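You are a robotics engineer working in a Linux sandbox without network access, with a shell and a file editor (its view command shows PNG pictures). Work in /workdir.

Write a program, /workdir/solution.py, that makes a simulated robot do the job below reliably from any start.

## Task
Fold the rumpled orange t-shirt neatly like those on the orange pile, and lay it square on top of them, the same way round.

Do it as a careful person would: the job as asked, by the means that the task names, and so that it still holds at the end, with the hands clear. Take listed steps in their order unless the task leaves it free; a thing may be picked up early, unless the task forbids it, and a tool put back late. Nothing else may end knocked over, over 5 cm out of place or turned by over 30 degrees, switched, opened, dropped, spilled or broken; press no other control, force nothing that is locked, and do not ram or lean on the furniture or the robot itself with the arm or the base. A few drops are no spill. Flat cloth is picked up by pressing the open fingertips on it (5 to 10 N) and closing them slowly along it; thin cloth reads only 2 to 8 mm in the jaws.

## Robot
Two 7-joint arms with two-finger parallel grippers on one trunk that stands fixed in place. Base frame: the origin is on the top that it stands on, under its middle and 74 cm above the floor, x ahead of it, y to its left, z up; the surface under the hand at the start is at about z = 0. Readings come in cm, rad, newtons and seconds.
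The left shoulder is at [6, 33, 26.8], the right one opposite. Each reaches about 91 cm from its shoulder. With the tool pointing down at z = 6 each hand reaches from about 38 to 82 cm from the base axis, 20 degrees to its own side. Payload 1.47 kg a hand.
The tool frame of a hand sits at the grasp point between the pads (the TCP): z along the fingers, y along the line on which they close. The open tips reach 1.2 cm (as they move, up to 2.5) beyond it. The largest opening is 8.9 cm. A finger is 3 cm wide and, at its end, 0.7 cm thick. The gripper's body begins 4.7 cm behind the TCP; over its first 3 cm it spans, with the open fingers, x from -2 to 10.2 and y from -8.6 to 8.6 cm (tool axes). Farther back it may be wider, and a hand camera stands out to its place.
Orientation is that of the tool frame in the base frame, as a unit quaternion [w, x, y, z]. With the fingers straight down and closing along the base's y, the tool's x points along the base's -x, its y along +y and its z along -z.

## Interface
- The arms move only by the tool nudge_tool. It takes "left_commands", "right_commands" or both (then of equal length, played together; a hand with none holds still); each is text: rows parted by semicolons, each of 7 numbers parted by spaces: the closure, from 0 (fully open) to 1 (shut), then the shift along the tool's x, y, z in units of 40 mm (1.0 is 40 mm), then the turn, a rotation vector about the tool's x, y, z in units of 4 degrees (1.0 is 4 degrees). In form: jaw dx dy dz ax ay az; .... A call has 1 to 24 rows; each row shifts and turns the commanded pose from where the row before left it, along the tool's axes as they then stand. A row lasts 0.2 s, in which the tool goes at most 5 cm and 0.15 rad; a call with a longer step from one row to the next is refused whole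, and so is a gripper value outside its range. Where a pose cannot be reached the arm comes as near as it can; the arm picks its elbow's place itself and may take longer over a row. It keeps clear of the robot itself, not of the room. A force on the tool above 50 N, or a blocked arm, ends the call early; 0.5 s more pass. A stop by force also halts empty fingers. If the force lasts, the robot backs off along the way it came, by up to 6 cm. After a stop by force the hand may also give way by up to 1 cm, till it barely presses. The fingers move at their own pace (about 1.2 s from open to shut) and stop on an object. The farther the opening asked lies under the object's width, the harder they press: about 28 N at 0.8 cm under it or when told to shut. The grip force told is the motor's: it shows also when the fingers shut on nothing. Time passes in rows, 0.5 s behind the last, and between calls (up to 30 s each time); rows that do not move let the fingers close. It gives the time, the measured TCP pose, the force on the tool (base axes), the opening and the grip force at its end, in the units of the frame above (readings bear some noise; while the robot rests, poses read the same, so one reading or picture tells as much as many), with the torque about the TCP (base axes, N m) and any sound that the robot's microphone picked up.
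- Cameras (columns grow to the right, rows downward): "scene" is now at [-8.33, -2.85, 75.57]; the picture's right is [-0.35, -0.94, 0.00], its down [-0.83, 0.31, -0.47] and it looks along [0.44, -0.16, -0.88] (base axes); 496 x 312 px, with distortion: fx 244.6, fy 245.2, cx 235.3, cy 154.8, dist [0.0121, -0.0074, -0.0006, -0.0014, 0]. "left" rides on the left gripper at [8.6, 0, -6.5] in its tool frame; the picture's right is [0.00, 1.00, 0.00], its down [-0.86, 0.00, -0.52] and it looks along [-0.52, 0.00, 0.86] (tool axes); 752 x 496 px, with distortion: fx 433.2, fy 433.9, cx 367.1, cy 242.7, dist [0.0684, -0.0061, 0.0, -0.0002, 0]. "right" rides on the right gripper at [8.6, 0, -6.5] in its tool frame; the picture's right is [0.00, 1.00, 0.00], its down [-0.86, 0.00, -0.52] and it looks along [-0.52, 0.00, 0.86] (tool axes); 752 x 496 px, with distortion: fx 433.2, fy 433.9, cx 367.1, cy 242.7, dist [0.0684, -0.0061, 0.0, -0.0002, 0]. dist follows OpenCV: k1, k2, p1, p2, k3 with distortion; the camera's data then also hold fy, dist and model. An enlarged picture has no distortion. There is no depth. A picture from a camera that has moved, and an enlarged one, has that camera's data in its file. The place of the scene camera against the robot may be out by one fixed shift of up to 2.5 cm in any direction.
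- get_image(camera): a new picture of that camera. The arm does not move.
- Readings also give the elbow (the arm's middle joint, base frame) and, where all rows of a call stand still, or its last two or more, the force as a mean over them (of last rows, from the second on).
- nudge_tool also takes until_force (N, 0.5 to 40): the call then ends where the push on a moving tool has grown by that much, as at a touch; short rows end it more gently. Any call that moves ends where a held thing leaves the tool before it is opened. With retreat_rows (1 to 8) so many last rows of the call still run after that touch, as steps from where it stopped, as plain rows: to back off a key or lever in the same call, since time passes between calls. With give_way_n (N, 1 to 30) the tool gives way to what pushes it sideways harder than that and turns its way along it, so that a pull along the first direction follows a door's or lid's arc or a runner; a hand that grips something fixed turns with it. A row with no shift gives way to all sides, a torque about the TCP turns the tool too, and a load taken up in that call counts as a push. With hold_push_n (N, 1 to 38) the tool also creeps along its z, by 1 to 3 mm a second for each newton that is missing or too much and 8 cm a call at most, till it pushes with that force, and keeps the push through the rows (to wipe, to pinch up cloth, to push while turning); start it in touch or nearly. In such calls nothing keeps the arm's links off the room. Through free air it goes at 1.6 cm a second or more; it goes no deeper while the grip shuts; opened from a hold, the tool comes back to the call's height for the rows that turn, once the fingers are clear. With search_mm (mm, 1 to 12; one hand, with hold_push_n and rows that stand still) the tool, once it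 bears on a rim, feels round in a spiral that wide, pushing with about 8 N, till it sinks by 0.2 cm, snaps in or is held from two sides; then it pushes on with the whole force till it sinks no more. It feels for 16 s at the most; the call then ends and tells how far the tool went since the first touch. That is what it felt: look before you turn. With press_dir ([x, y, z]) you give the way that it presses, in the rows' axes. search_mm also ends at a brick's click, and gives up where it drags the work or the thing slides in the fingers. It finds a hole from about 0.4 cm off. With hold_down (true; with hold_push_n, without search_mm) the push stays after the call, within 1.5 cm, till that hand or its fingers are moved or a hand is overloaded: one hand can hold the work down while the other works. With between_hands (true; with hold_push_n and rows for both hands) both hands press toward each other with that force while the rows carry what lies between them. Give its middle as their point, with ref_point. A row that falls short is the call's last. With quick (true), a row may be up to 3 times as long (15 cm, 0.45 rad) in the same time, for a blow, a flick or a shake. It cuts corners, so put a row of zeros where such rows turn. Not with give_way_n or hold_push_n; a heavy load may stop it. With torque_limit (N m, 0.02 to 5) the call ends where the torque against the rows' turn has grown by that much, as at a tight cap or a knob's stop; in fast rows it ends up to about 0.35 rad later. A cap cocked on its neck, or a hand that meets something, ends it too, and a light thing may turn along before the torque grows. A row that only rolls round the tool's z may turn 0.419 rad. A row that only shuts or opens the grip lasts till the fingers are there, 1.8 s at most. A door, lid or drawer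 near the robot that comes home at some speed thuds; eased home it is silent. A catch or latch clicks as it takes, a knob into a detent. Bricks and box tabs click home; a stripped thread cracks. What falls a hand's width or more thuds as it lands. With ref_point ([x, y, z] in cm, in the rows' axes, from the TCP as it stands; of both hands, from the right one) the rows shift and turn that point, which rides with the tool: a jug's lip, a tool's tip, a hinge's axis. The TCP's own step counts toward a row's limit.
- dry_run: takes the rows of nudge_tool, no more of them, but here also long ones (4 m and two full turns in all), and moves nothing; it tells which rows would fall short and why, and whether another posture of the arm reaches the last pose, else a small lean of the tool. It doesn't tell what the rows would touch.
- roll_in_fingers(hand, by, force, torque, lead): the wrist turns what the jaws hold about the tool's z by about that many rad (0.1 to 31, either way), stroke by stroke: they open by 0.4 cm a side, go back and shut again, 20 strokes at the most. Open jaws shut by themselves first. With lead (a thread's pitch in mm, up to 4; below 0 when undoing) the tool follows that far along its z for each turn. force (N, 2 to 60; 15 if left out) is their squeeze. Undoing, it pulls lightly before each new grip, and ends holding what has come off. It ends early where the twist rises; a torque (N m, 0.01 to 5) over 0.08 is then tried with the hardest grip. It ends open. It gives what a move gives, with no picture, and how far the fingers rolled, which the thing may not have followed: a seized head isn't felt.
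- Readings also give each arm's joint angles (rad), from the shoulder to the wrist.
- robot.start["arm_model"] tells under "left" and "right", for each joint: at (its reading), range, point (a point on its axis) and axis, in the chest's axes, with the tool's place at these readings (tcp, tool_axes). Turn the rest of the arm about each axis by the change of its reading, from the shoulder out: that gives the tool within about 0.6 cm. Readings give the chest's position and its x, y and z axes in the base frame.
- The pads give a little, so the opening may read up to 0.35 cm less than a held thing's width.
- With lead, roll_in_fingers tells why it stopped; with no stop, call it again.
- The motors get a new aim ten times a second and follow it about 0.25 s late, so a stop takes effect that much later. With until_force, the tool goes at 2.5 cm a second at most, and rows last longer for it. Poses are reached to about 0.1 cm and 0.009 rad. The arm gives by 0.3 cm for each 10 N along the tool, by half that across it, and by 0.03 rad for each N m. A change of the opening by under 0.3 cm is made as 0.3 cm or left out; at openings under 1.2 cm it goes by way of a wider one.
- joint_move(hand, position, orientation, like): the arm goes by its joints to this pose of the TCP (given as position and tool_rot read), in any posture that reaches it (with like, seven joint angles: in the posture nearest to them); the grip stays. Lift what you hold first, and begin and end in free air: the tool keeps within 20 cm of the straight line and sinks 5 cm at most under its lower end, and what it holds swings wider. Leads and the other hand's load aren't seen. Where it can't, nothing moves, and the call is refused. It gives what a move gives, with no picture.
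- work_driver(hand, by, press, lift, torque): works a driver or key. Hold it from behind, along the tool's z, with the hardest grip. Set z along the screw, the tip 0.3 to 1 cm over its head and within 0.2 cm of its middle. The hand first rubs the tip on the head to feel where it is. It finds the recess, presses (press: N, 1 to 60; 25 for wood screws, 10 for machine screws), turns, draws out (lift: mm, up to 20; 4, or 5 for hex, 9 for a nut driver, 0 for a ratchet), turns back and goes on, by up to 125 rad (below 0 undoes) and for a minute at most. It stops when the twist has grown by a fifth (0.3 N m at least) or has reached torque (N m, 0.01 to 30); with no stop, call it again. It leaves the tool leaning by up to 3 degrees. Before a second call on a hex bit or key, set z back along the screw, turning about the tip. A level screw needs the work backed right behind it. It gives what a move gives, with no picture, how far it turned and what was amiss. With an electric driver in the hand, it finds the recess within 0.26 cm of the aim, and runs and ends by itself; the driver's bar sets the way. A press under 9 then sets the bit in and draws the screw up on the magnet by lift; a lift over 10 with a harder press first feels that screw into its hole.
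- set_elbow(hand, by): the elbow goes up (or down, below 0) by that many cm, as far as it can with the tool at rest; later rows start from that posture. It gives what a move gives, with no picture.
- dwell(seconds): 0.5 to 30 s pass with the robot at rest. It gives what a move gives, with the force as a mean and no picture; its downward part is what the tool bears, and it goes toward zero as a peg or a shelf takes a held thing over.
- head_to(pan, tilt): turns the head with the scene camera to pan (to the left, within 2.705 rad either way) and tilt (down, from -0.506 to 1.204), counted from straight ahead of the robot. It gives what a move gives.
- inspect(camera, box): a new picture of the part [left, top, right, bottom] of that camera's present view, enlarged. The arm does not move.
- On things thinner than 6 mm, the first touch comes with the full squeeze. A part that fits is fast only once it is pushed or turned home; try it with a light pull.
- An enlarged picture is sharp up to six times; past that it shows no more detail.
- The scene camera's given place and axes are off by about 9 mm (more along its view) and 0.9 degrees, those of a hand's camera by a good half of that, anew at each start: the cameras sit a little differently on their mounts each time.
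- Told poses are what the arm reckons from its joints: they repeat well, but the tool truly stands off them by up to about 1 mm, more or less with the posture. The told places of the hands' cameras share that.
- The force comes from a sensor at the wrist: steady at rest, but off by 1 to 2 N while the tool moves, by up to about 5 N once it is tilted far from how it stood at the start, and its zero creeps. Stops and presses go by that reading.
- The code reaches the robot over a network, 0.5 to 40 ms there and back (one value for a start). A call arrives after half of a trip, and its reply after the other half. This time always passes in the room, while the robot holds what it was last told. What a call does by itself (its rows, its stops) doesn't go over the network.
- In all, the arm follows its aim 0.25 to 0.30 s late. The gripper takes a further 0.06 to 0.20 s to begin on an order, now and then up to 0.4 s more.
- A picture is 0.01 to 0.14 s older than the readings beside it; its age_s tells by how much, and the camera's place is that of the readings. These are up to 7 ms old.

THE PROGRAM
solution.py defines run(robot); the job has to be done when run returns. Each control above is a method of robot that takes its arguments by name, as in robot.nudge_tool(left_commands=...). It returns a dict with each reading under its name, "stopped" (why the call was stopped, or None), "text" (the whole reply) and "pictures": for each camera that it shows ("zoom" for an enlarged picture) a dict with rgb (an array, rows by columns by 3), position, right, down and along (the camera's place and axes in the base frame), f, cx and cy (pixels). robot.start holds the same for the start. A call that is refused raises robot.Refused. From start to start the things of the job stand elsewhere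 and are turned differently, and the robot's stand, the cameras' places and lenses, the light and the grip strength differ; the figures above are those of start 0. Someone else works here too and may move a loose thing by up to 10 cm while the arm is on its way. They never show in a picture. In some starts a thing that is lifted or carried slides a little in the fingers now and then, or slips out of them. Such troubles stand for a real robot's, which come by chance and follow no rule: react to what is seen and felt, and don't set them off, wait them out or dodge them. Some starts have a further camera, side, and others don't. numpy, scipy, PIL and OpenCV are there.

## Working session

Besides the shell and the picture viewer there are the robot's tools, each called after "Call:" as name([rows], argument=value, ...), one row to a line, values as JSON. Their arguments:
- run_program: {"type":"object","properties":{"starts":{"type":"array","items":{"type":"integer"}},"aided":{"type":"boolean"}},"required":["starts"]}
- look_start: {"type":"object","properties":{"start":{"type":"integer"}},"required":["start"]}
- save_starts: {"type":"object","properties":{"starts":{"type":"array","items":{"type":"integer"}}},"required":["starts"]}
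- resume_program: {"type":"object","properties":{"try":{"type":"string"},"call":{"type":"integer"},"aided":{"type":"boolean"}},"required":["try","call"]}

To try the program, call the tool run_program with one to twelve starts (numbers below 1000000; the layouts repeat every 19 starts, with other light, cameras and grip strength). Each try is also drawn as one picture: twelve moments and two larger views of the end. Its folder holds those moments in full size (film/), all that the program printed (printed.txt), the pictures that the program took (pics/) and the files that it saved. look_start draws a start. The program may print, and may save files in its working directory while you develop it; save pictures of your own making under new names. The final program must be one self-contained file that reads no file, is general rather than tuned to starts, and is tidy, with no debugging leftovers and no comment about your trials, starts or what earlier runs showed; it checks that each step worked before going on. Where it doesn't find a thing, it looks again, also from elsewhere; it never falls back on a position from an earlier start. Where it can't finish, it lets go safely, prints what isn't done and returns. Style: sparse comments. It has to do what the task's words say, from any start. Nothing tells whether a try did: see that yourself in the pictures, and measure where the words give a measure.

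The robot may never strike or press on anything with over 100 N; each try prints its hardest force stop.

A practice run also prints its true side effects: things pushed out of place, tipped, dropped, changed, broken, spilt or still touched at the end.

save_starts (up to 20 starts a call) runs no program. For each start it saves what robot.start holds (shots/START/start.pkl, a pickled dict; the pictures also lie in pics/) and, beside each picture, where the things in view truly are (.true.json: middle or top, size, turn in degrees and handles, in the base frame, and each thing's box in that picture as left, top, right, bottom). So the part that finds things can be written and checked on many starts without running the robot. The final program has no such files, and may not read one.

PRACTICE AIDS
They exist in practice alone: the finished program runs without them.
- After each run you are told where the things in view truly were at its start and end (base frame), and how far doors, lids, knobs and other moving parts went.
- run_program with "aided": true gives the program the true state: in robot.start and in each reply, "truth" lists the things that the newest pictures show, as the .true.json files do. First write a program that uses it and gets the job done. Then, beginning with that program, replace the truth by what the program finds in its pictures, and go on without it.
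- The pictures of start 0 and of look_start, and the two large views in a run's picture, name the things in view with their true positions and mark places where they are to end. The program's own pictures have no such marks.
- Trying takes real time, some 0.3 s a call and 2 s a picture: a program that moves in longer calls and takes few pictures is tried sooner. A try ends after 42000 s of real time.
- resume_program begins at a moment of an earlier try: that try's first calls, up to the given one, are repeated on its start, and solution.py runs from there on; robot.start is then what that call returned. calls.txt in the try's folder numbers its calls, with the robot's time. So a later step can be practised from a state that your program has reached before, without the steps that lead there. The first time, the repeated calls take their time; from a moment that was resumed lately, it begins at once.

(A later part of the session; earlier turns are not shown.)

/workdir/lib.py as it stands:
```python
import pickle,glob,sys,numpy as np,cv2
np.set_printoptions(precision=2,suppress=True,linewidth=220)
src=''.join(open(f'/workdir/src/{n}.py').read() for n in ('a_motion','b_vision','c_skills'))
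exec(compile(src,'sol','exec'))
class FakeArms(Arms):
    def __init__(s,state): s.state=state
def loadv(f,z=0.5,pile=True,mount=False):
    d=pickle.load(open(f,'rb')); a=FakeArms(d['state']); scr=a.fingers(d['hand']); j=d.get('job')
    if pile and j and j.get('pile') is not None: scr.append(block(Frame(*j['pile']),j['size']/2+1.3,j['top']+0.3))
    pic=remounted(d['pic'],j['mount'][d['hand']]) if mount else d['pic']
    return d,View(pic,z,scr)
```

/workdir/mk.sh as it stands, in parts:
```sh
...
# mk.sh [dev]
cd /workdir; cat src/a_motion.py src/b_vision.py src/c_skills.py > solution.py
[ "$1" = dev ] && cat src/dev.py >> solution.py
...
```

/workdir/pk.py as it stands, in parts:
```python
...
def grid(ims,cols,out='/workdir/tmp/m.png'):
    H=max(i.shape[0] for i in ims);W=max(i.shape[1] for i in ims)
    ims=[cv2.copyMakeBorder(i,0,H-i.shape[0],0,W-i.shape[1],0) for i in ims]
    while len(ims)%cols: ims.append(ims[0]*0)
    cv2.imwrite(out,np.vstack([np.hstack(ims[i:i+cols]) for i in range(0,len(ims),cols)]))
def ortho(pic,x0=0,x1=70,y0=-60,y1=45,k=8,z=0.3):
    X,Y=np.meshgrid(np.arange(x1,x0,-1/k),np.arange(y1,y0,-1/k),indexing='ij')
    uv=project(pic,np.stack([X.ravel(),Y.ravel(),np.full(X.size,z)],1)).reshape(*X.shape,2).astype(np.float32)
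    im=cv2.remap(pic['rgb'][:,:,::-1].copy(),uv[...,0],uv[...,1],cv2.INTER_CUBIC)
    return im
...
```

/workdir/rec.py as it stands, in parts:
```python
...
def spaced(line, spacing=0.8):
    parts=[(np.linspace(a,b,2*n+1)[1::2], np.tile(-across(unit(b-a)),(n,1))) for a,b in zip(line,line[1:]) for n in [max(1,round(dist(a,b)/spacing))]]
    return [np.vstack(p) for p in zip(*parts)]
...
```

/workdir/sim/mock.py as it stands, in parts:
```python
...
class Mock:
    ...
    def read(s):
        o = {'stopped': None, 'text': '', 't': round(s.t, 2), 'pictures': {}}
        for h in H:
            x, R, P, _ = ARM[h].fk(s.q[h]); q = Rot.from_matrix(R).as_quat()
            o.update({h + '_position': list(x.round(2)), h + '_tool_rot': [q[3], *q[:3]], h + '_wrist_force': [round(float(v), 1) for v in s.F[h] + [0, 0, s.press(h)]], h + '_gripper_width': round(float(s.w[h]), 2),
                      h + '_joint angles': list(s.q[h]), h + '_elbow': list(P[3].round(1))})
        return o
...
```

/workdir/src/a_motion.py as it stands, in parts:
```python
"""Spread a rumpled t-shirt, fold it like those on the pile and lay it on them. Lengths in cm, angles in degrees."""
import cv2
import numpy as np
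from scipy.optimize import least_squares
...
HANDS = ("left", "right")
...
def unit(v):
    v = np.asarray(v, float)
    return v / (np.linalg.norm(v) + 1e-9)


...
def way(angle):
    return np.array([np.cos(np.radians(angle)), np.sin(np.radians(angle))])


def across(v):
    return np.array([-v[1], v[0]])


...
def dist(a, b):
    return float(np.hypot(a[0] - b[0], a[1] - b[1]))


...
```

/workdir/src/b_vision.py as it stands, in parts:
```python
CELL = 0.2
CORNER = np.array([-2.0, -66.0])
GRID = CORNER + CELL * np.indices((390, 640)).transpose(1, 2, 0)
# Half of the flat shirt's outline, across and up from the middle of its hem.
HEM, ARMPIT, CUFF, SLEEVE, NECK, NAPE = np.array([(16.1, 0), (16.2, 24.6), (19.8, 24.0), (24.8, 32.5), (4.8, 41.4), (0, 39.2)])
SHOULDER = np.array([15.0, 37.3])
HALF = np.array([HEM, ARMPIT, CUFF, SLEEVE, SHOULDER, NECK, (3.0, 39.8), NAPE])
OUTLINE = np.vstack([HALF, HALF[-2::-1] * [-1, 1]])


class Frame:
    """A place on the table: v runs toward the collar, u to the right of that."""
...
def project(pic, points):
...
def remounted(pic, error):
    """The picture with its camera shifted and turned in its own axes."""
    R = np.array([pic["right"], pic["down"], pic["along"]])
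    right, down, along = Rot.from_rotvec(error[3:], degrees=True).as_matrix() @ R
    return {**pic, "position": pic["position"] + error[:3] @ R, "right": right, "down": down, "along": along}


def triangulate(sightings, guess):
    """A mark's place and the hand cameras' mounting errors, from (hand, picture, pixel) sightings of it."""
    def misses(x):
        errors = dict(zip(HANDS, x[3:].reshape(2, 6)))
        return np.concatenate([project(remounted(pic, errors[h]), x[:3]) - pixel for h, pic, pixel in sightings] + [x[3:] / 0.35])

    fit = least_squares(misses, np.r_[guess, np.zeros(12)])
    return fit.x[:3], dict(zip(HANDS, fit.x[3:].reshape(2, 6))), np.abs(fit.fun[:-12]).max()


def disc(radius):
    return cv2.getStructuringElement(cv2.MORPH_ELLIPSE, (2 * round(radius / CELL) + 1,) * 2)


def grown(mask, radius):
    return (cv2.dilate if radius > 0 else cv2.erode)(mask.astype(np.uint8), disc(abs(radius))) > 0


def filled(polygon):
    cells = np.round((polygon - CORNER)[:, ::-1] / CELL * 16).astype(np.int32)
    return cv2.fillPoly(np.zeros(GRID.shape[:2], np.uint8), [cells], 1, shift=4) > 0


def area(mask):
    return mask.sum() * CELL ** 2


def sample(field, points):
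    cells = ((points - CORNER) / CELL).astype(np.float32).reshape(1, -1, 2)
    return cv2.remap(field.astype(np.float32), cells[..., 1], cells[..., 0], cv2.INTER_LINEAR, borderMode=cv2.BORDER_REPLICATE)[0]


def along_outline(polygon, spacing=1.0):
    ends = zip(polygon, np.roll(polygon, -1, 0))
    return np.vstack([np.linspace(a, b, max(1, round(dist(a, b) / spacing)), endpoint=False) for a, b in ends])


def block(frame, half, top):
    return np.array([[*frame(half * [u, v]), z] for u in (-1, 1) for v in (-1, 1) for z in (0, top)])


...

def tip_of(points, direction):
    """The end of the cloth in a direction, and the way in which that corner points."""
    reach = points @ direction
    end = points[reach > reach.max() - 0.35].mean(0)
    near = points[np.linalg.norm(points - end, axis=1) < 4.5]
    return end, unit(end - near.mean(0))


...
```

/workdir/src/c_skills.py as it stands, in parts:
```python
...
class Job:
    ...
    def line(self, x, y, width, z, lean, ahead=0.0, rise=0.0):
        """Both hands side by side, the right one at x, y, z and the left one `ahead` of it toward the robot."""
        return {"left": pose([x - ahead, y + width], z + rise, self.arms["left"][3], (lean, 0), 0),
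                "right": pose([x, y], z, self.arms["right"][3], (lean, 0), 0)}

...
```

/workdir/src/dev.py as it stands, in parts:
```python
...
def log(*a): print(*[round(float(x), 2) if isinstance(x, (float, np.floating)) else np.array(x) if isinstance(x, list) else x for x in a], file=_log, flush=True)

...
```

View /workdir/tmp/m.png

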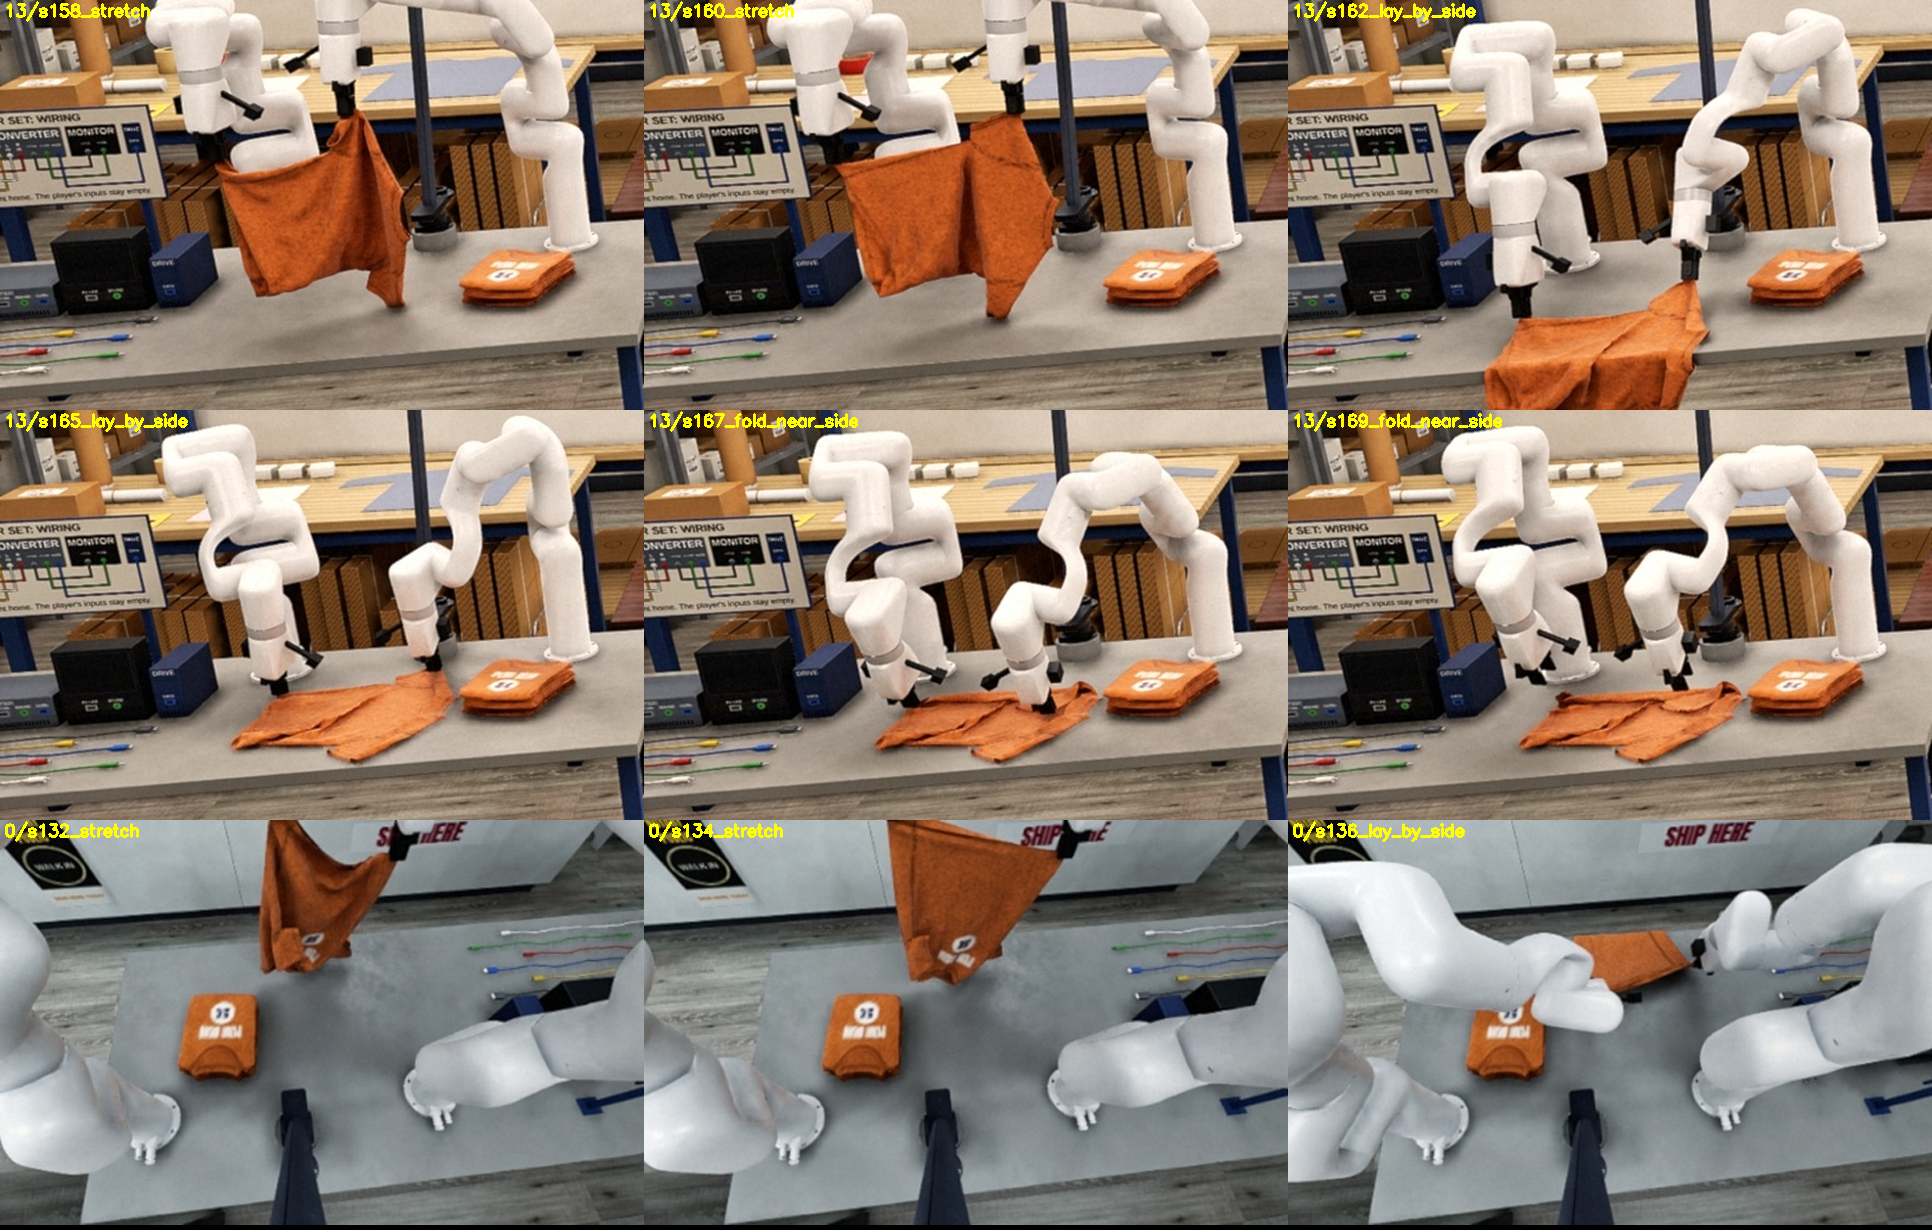

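```bash
cd /workdir; cat > tmp/h.py <<'E'
import sys; sys.path.insert(0,'/workdir')
from lib import *
import pk,re
ims=[]
for s in (0,2,7,9,11,13):
    f=sorted(glob.glob(f'runs/009_start{s}/v*heap.pkl'))[0]; d,v=loadv(f,mount=True)
    im=pk.ortho(v.pic,2,50,-40,20,9); px=lambda p:(int((20-p[1])*9),int((50-p[0])*9))
    t=next(t for t in d['truth'] if t['name']=='orange t-shirt')
    for p,c in zip(t['own_corners']+[t['neck']],[(255,0,0),(255,128,128),(0,255,0),(0,128,0),(255,255,0)]): cv2.circle(im,px(p),5,c,2)
    L=open(f'runs/009_start{s}/log.txt').read().split('\n'); i=[k for k,l in enumerate(L) if l.startswith('take_heap')][0]; h=L[i].split()[2][0]
    p=[float(x) for x in re.search(h+r'\[([^\]]*)\] F',L[i-1]).group(1).split()]; cv2.drawMarker(im,px(p),(0,0,255),0,14,2)
    print(s,L[i][:200]); print('   ',[l for l in L if l.startswith('take_lowest')][0][:200])
    ims.append(im)
pk.grid(ims,3)
E
python3 tmp/h.py
```

```text
0 take_heap -> right t=29 hem [[30.3, -6.7, 0.1], [32.5, -13.0, 0.1]] sleeves [[34.0, -16.9, 0.6], [26.4, 1.7, 0.0]] neck [29.7, -18.9, 0.2] open 0.24 top 7.0
    take_lowest ->  t=43 hem [[48.2, -25.6, 0.6], [48.9, -16.4, 0.2]] sleeves [[45.0, -10.9, 0.0], [36.5, -39.2, 12.6]] neck [35.8, -25.9, 1.0] open 0.28 top 14.7
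2 take_heap -> left t=28 hem [[33.6, -19.0, 0.1], [37.9, -24.1, 0.1]] sleeves [[40.6, -27.3, 0.5], [27.5, -12.9, 0.0]] neck [37.4, -30.7, 0.2] open 0.24 top 7.1
    take_lowest ->  t=45 hem [[32.0, 3.9, 0.1], [44.4, -17.1, 0.3]] sleeves [[43.9, -15.8, 1.1], [25.1, 18.6, 11.7]] neck [34.8, -1.9, 3.2] open 0.31 top 14.8
7 take_heap -> right t=29 hem [[43.1, -18.4, 0.1], [43.9, -25.1, 0.1]] sleeves [[44.5, -29.2, 0.6], [41.3, -9.8, 0.0]] neck [39.8, -30.1, 0.1] open 0.24 top 7.0
    take_lowest ->  t=41 hem [[47.4, -21.7, 0.9], [51.0, -13.0, 0.3]] sleeves [[44.9, -12.9, 0.0], [35.0, -39.5, 12.7]] neck [33.8, -25.8, 1.5] open 0.3 top 13.5
9 take_heap -> left t=28 hem [[27.1, -10.4, 0.1], [32.5, -14.5, 0.1]] sleeves [[35.8, -17.0, 0.5], [19.6, -6.0, 0.0]] neck [33.4, -21.0, 0.2] open 0.24 top 7.1
    take_lowest ->  t=46 hem [[32.2, 3.1, 0.2], [46.7, -11.2, 0.4]] sleeves [[42.0, -15.9, 0.1], [24.0, 17.0, 11.4]] neck [34.4, -1.8, 3.3] open 0.31 top 13.8
11 take_heap -> right t=27 hem [[28.7, -6.7, 0.1], [32.9, -11.9, 0.1]] sleeves [[35.5, -15.2, 0.6], [23.0, 0.0, 0.1]] neck [32.0, -18.4, 0.1] open 0.24 top 7.0
    take_lowest ->  t=46 hem [[46.1, -21.6, 1.8], [51.0, -15.4, 0.3]] sleeves [[44.8, -10.2, 0.1], [35.2, -41.0, 10.4]] neck [34.1, -23.2, 2.3] open 0.28 top 13.1
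13 take_heap -> right t=28 hem [[29.0, 1.5, 0.1], [32.6, -3.2, 0.1]] sleeves [[34.9, -5.9, 0.1], [23.5, 7.7, 0.1]] neck [32.2, -8.0, 0.3] open 0.22 top 6.8
    take_lowest ->  t=46 hem [[33.6, -13.3, 0.1], [39.2, -22.1, 0.1]] sleeves [[32.9, -37.3, 0.1], [30.5, -30.4, 0.7]] neck [31.6, -41.2, 11.7] open 0.24 top 14.7
```

View /workdir/tmp/m.png

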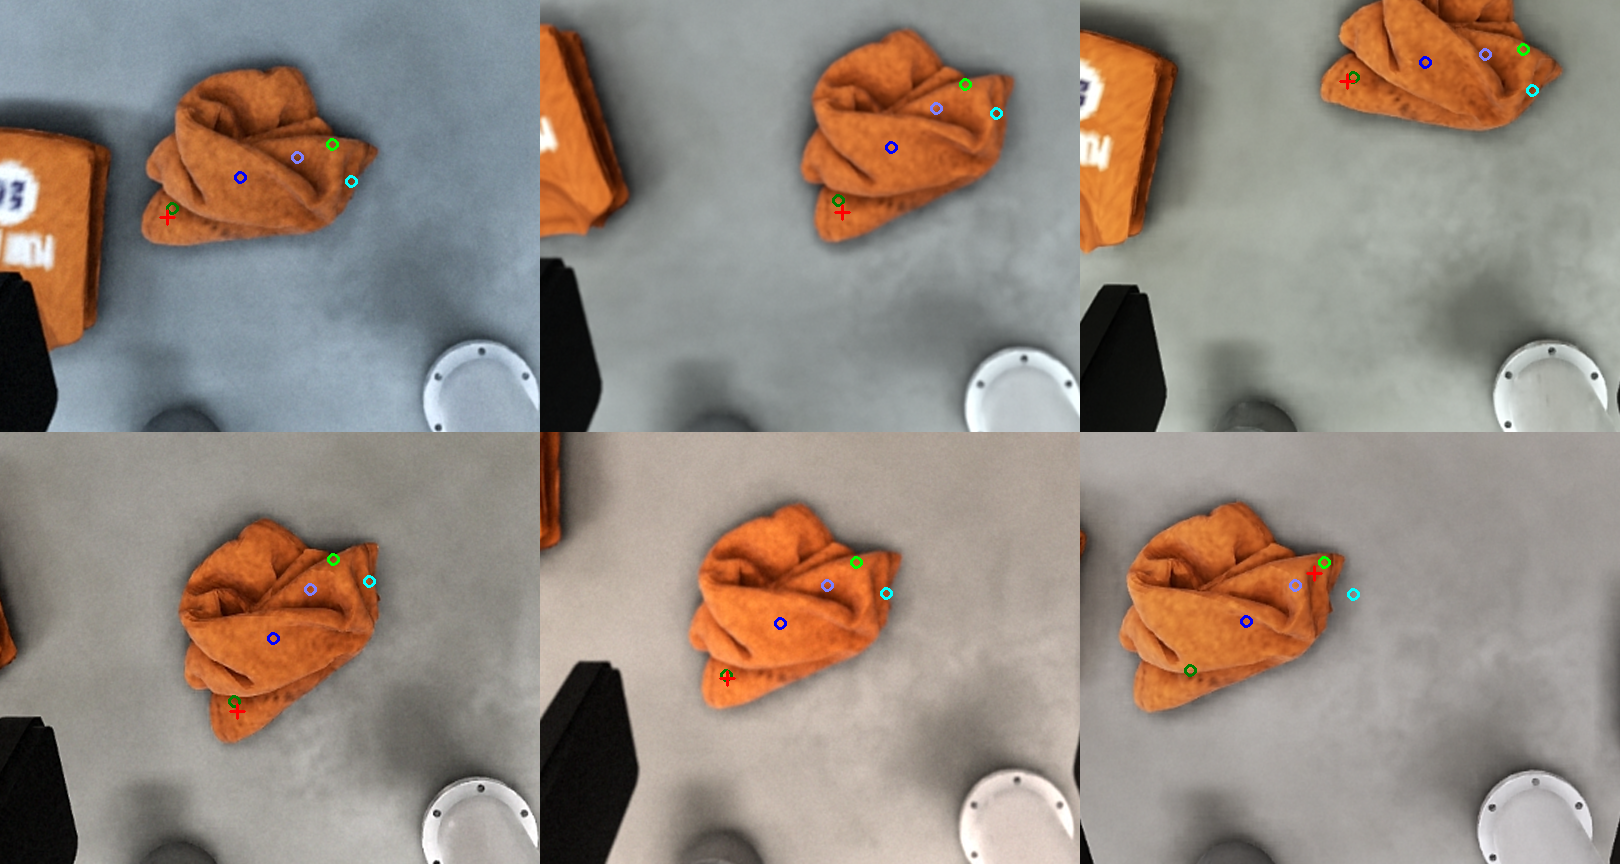

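```bash
cd /workdir; cp -r src tmp/src_v1; python3 - <<'E'
s=open('src/b_vision.py').read()
a=s.index('def triangulate'); b=s.index('def disc(')
s=s[:a]+'''def features(pic):
    """The sight lines of a picture's features in the camera's axes, and what the features look like."""
    points, looks = cv2.SIFT_create(1500, contrastThreshold=0.02).detectAndCompute(cv2.cvtColor(pic["rgb"], cv2.COLOR_RGB2GRAY), None)
    if len(points) < 2:
        return None, None
    lens = np.array([[pic["f"], 0, pic["cx"]], [0, pic.get("fy", pic["f"]), pic["cy"]], [0, 0, 1]])
    flat = cv2.undistortPoints(np.array([[p.pt] for p in points]), lens, np.array(pic.get("dist", np.zeros(5)), float))[:, 0]
    return np.c_[flat, np.ones(len(flat))], looks


def crossing(first, second, errors):
    """By how many pixels pairs of sight lines miss each other, and how far away. Each side is (hand, picture, lines)."""
    origins, ways = [], []
    for hand, pic, lines in (first, second):
        pic = remounted(pic, errors[hand])
        lines = lines @ [pic["right"], pic["down"], pic["along"]]
        origins.append(pic["position"])
        ways.append(lines / np.linalg.norm(lines, axis=1, keepdims=True))
    base, normal = origins[1] - origins[0], np.cross(*ways)
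    size = np.linalg.norm(normal, axis=1) + 1e-9
    ranges = [(np.cross(base, w) * normal).sum(1) / size ** 2 for w in ways]
    return normal @ base / size / np.hypot(*ranges) * pic["f"], np.minimum(*ranges)


def mounting_errors(shots):
    """How each hand's camera sits off its told place, from what several (hand, picture) shots have in common."""
    errors = {h: np.zeros(6) for h in HANDS}
    seen = [(hand, pic, *features(pic)) for hand, pic in shots]
    pairs = []
    for a, b in combinations([s for s in seen if s[2] is not None], 2):
        matches = [(m.queryIdx, m.trainIdx) for m, rival in cv2.BFMatcher().knnMatch(a[3], b[3], k=2) if m.distance < 0.75 * rival.distance]
        if len(matches) > 4 and np.linalg.norm(a[1]["position"] - b[1]["position"]) > 4:
            i, j = np.transpose(matches)
            miss, far = crossing((*a[:2], a[2][i]), (*b[:2], b[2][j]), errors)
            good = (np.abs(miss) < 14) & (far > 20) & (far < 250)
            if good.sum() > 4:
                pairs.append(((*a[:2], a[2][i[good]]), (*b[:2], b[2][j[good]])))

    def misses(x):
        return np.concatenate([crossing(*pair, dict(zip(HANDS, x.reshape(2, 6))))[0] for pair in pairs] + [0.3 * x])

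    return dict(zip(HANDS, least_squares(misses, np.zeros(12), loss="cauchy", f_scale=0.5).x.reshape(2, 6)))


def level_of(pics, middle):
    """The height at which two pictures agree best on the patch around a place."""
    patch = middle + np.mgrid[-7:7:0.15, -7:7:0.15].T

    def agreement(z):
        points = np.dstack([patch, np.full(patch.shape[:2], z)])
        looks = [cv2.remap(p["rgb"][..., 2].astype(np.float32), project(p, points).astype(np.float32), None, cv2.INTER_LINEAR) for p in pics]
        return np.nan_to_num(np.corrcoef(looks[0].ravel(), looks[1].ravel())[0, 1])

    best, level = max((agreement(z), z) for z in np.arange(1, 16, 0.1))
    return level if best > 0.6 else None


'''+s[b:]
a=s.index('def along_outline'); b=s.index('def block(')
s=s[:a]+s[b:]
a=s.index('def filled'); b=s.index('def area(')
s=s[:a]+s[b:]
a=s.index('def tip_of')
s=s[:a]+'''def spaced(line):
    """Points along a counter-clockwise line, and the outward normal at each."""
    counts = [(a, b, max(1, round(dist(a, b) / 0.8))) for a, b in zip(line, line[1:])]
    return (np.vstack([np.linspace(a, b, 2 * n + 1)[1::2] for a, b, n in counts]),
            np.vstack([np.tile(-across(unit(b - a)), (n, 1)) for a, b, n in counts]))


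class Shape:
    """The shirt's patch on the table, of which only the `known` part shows."""

    def __init__(self, cloth, known):
        self.cloth, self.known, self.points = cloth, known, GRID[cloth]
        inside = cv2.distanceTransform((cloth | ~known).astype(np.uint8), cv2.DIST_L2, 5)
        outside = cv2.distanceTransform((~cloth).astype(np.uint8), cv2.DIST_L2, 5)
        self.beyond = (outside - inside + np.where(cloth, 0.5, -0.5)) * CELL
        self.sure = grown(known, -0.6).astype(np.float32)

    def tip(self, direction):
        """The end of the cloth in a direction, and the way in which that corner points."""
        reach = self.points @ direction
        end = self.points[reach > reach.max() - 0.35].mean(0)
        end = self.points[np.argmin(np.linalg.norm(self.points - end, axis=1))]
        return end, unit(end - self.points[np.linalg.norm(self.points - end, axis=1) < 4.5].mean(0))

    def tips(self):
        """The corners that stick out in plain view, the farthest from the middle first."""
        middle, found = self.points.mean(0), []
        for end, outward in sorted((self.tip(way(a)) for a in range(0, 360, 15)), key=lambda t: 0.1 * t[0][0] - dist(t[0], middle)):
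            if sample(self.sure, end + outward)[0] > 0.5 and all(dist(end, t[0]) > 6 for t in found):
                found.append((end, outward))
        return found

    def misses(self, frame, rim):
        points = frame(rim)
        return sample(self.beyond, points), sample(self.sure, points) > 0.5

    def misfit(self, frame, rim, normals, unknown):
        gap, sure = self.misses(frame, rim)
        facing = self.misses(frame, rim - 0.8 * normals)[0] < gap - 0.45
        return np.where(sure, np.where(facing, np.minimum(np.abs(gap), 1.5), 1.5), unknown).mean()

    def find(self, line, corner, unknown=1.2):
        """The frame that lays a stretch of the flat shirt's outline best on the rim, and the mean miss."""
        rim, normals = spaced(line)

        def frame(x):
            return Frame(x[:2] - Frame((0, 0), x[2])(corner), x[2])

        def cost(x):
            return self.misfit(frame(x), rim, normals, unknown)

        def gaps(x):
            return np.prod(self.misses(frame(x), rim), axis=0)

        def slopes(x):
            return np.transpose([(gaps(x + d) - gaps(x - d)) / (2 * d.max()) for d in np.diag([0.2, 0.2, 0.8])])

        contour = max(cv2.findContours(self.cloth.astype(np.uint8), cv2.RETR_EXTERNAL, cv2.CHAIN_APPROX_NONE)[0], key=len)
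        corners = CORNER + CELL * cv2.approxPolyDP(contour, 0.6 / CELL, True)[:, 0, ::-1]
        guesses = sorted((np.r_[c, a] for c in corners for a in range(0, 360, 6)), key=cost)[:6]
        best = min((least_squares(gaps, g, slopes, loss="cauchy", f_scale=0.4, x_scale=[1, 1, 3], max_nfev=20).x for g in guesses), key=cost)
        return frame(best), cost(best)

    def hem(self):
        """The shirt's frame if its hem lies flat."""
        frame, miss = self.find(HEM_PART, HEM)
        return frame if miss < 0.32 else None

    def sleeves(self):
        """For each side on which a sleeve lies flat, the shirt's frame as that sleeve tells it."""
        fits = {side: self.find(SLEEVE_PART[::side] * [side, 1], SLEEVE * [side, 1]) for side in (1, -1)}
        return {side: frame for side, (frame, miss) in fits.items() if miss < 0.36}
'''
s=s.replace('''HALF = np.array([HEM, ARMPIT, CUFF, SLEEVE, SHOULDER, NECK, (3.0, 39.8), NAPE])
OUTLINE = np.vstack([HALF, HALF[-2::-1] * [-1, 1]])
''','''HEM_PART = np.array([(-HEM[0], 10), -HEM, HEM, (HEM[0], 10)])
SLEEVE_PART = np.array([ARMPIT - [0, 3], ARMPIT, CUFF, SLEEVE, SHOULDER])
FAR_HALF = np.array([(-6, 0), HEM, ARMPIT, CUFF, SLEEVE, SHOULDER, NECK])
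''').replace('''HEM, ARMPIT, CUFF, SLEEVE, NECK, NAPE = np.array([(16.1, 0), (16.2, 24.6), (19.8, 24.0), (24.8, 32.5), (4.8, 41.4), (0, 39.2)])
SHOULDER = np.array([15.0, 37.3])
''','''HEM, ARMPIT, CUFF, SLEEVE, SHOULDER, NECK = np.array([(16.1, 0), (16.2, 24.6), (19.8, 24.0), (24.8, 32.5), (15.0, 37.3), (4.8, 41.4)])
CHEST = np.array([0, 29.0])
''')
open('src/b_vision.py','w').write(s)
m=open('src/a_motion.py').read()
m=m.replace('import cv2\n','from itertools import combinations\n\nimport cv2\n',1)
open('src/a_motion.py','w').write(m)
E
sed -n 1,20p src/b_vision.py
```

```text
CELL = 0.2
CORNER = np.array([-2.0, -66.0])
GRID = CORNER + CELL * np.indices((390, 640)).transpose(1, 2, 0)

# Half of the flat shirt's outline, across and up from the middle of its hem.
HEM, ARMPIT, CUFF, SLEEVE, SHOULDER, NECK = np.array([(16.1, 0), (16.2, 24.6), (19.8, 24.0), (24.8, 32.5), (15.0, 37.3), (4.8, 41.4)])
CHEST = np.array([0, 29.0])
HEM_PART = np.array([(-HEM[0], 10), -HEM, HEM, (HEM[0], 10)])
SLEEVE_PART = np.array([ARMPIT - [0, 3], ARMPIT, CUFF, SLEEVE, SHOULDER])
FAR_HALF = np.array([(-6, 0), HEM, ARMPIT, CUFF, SLEEVE, SHOULDER, NECK])


class Frame:
    """A place on the table: v runs toward the collar, u to the right of that."""

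    def __init__(self, origin, angle):
        self.origin, self.angle = np.array(origin, float), wrap(angle)
        self.up, self.side = way(angle), way(angle - 90)
```

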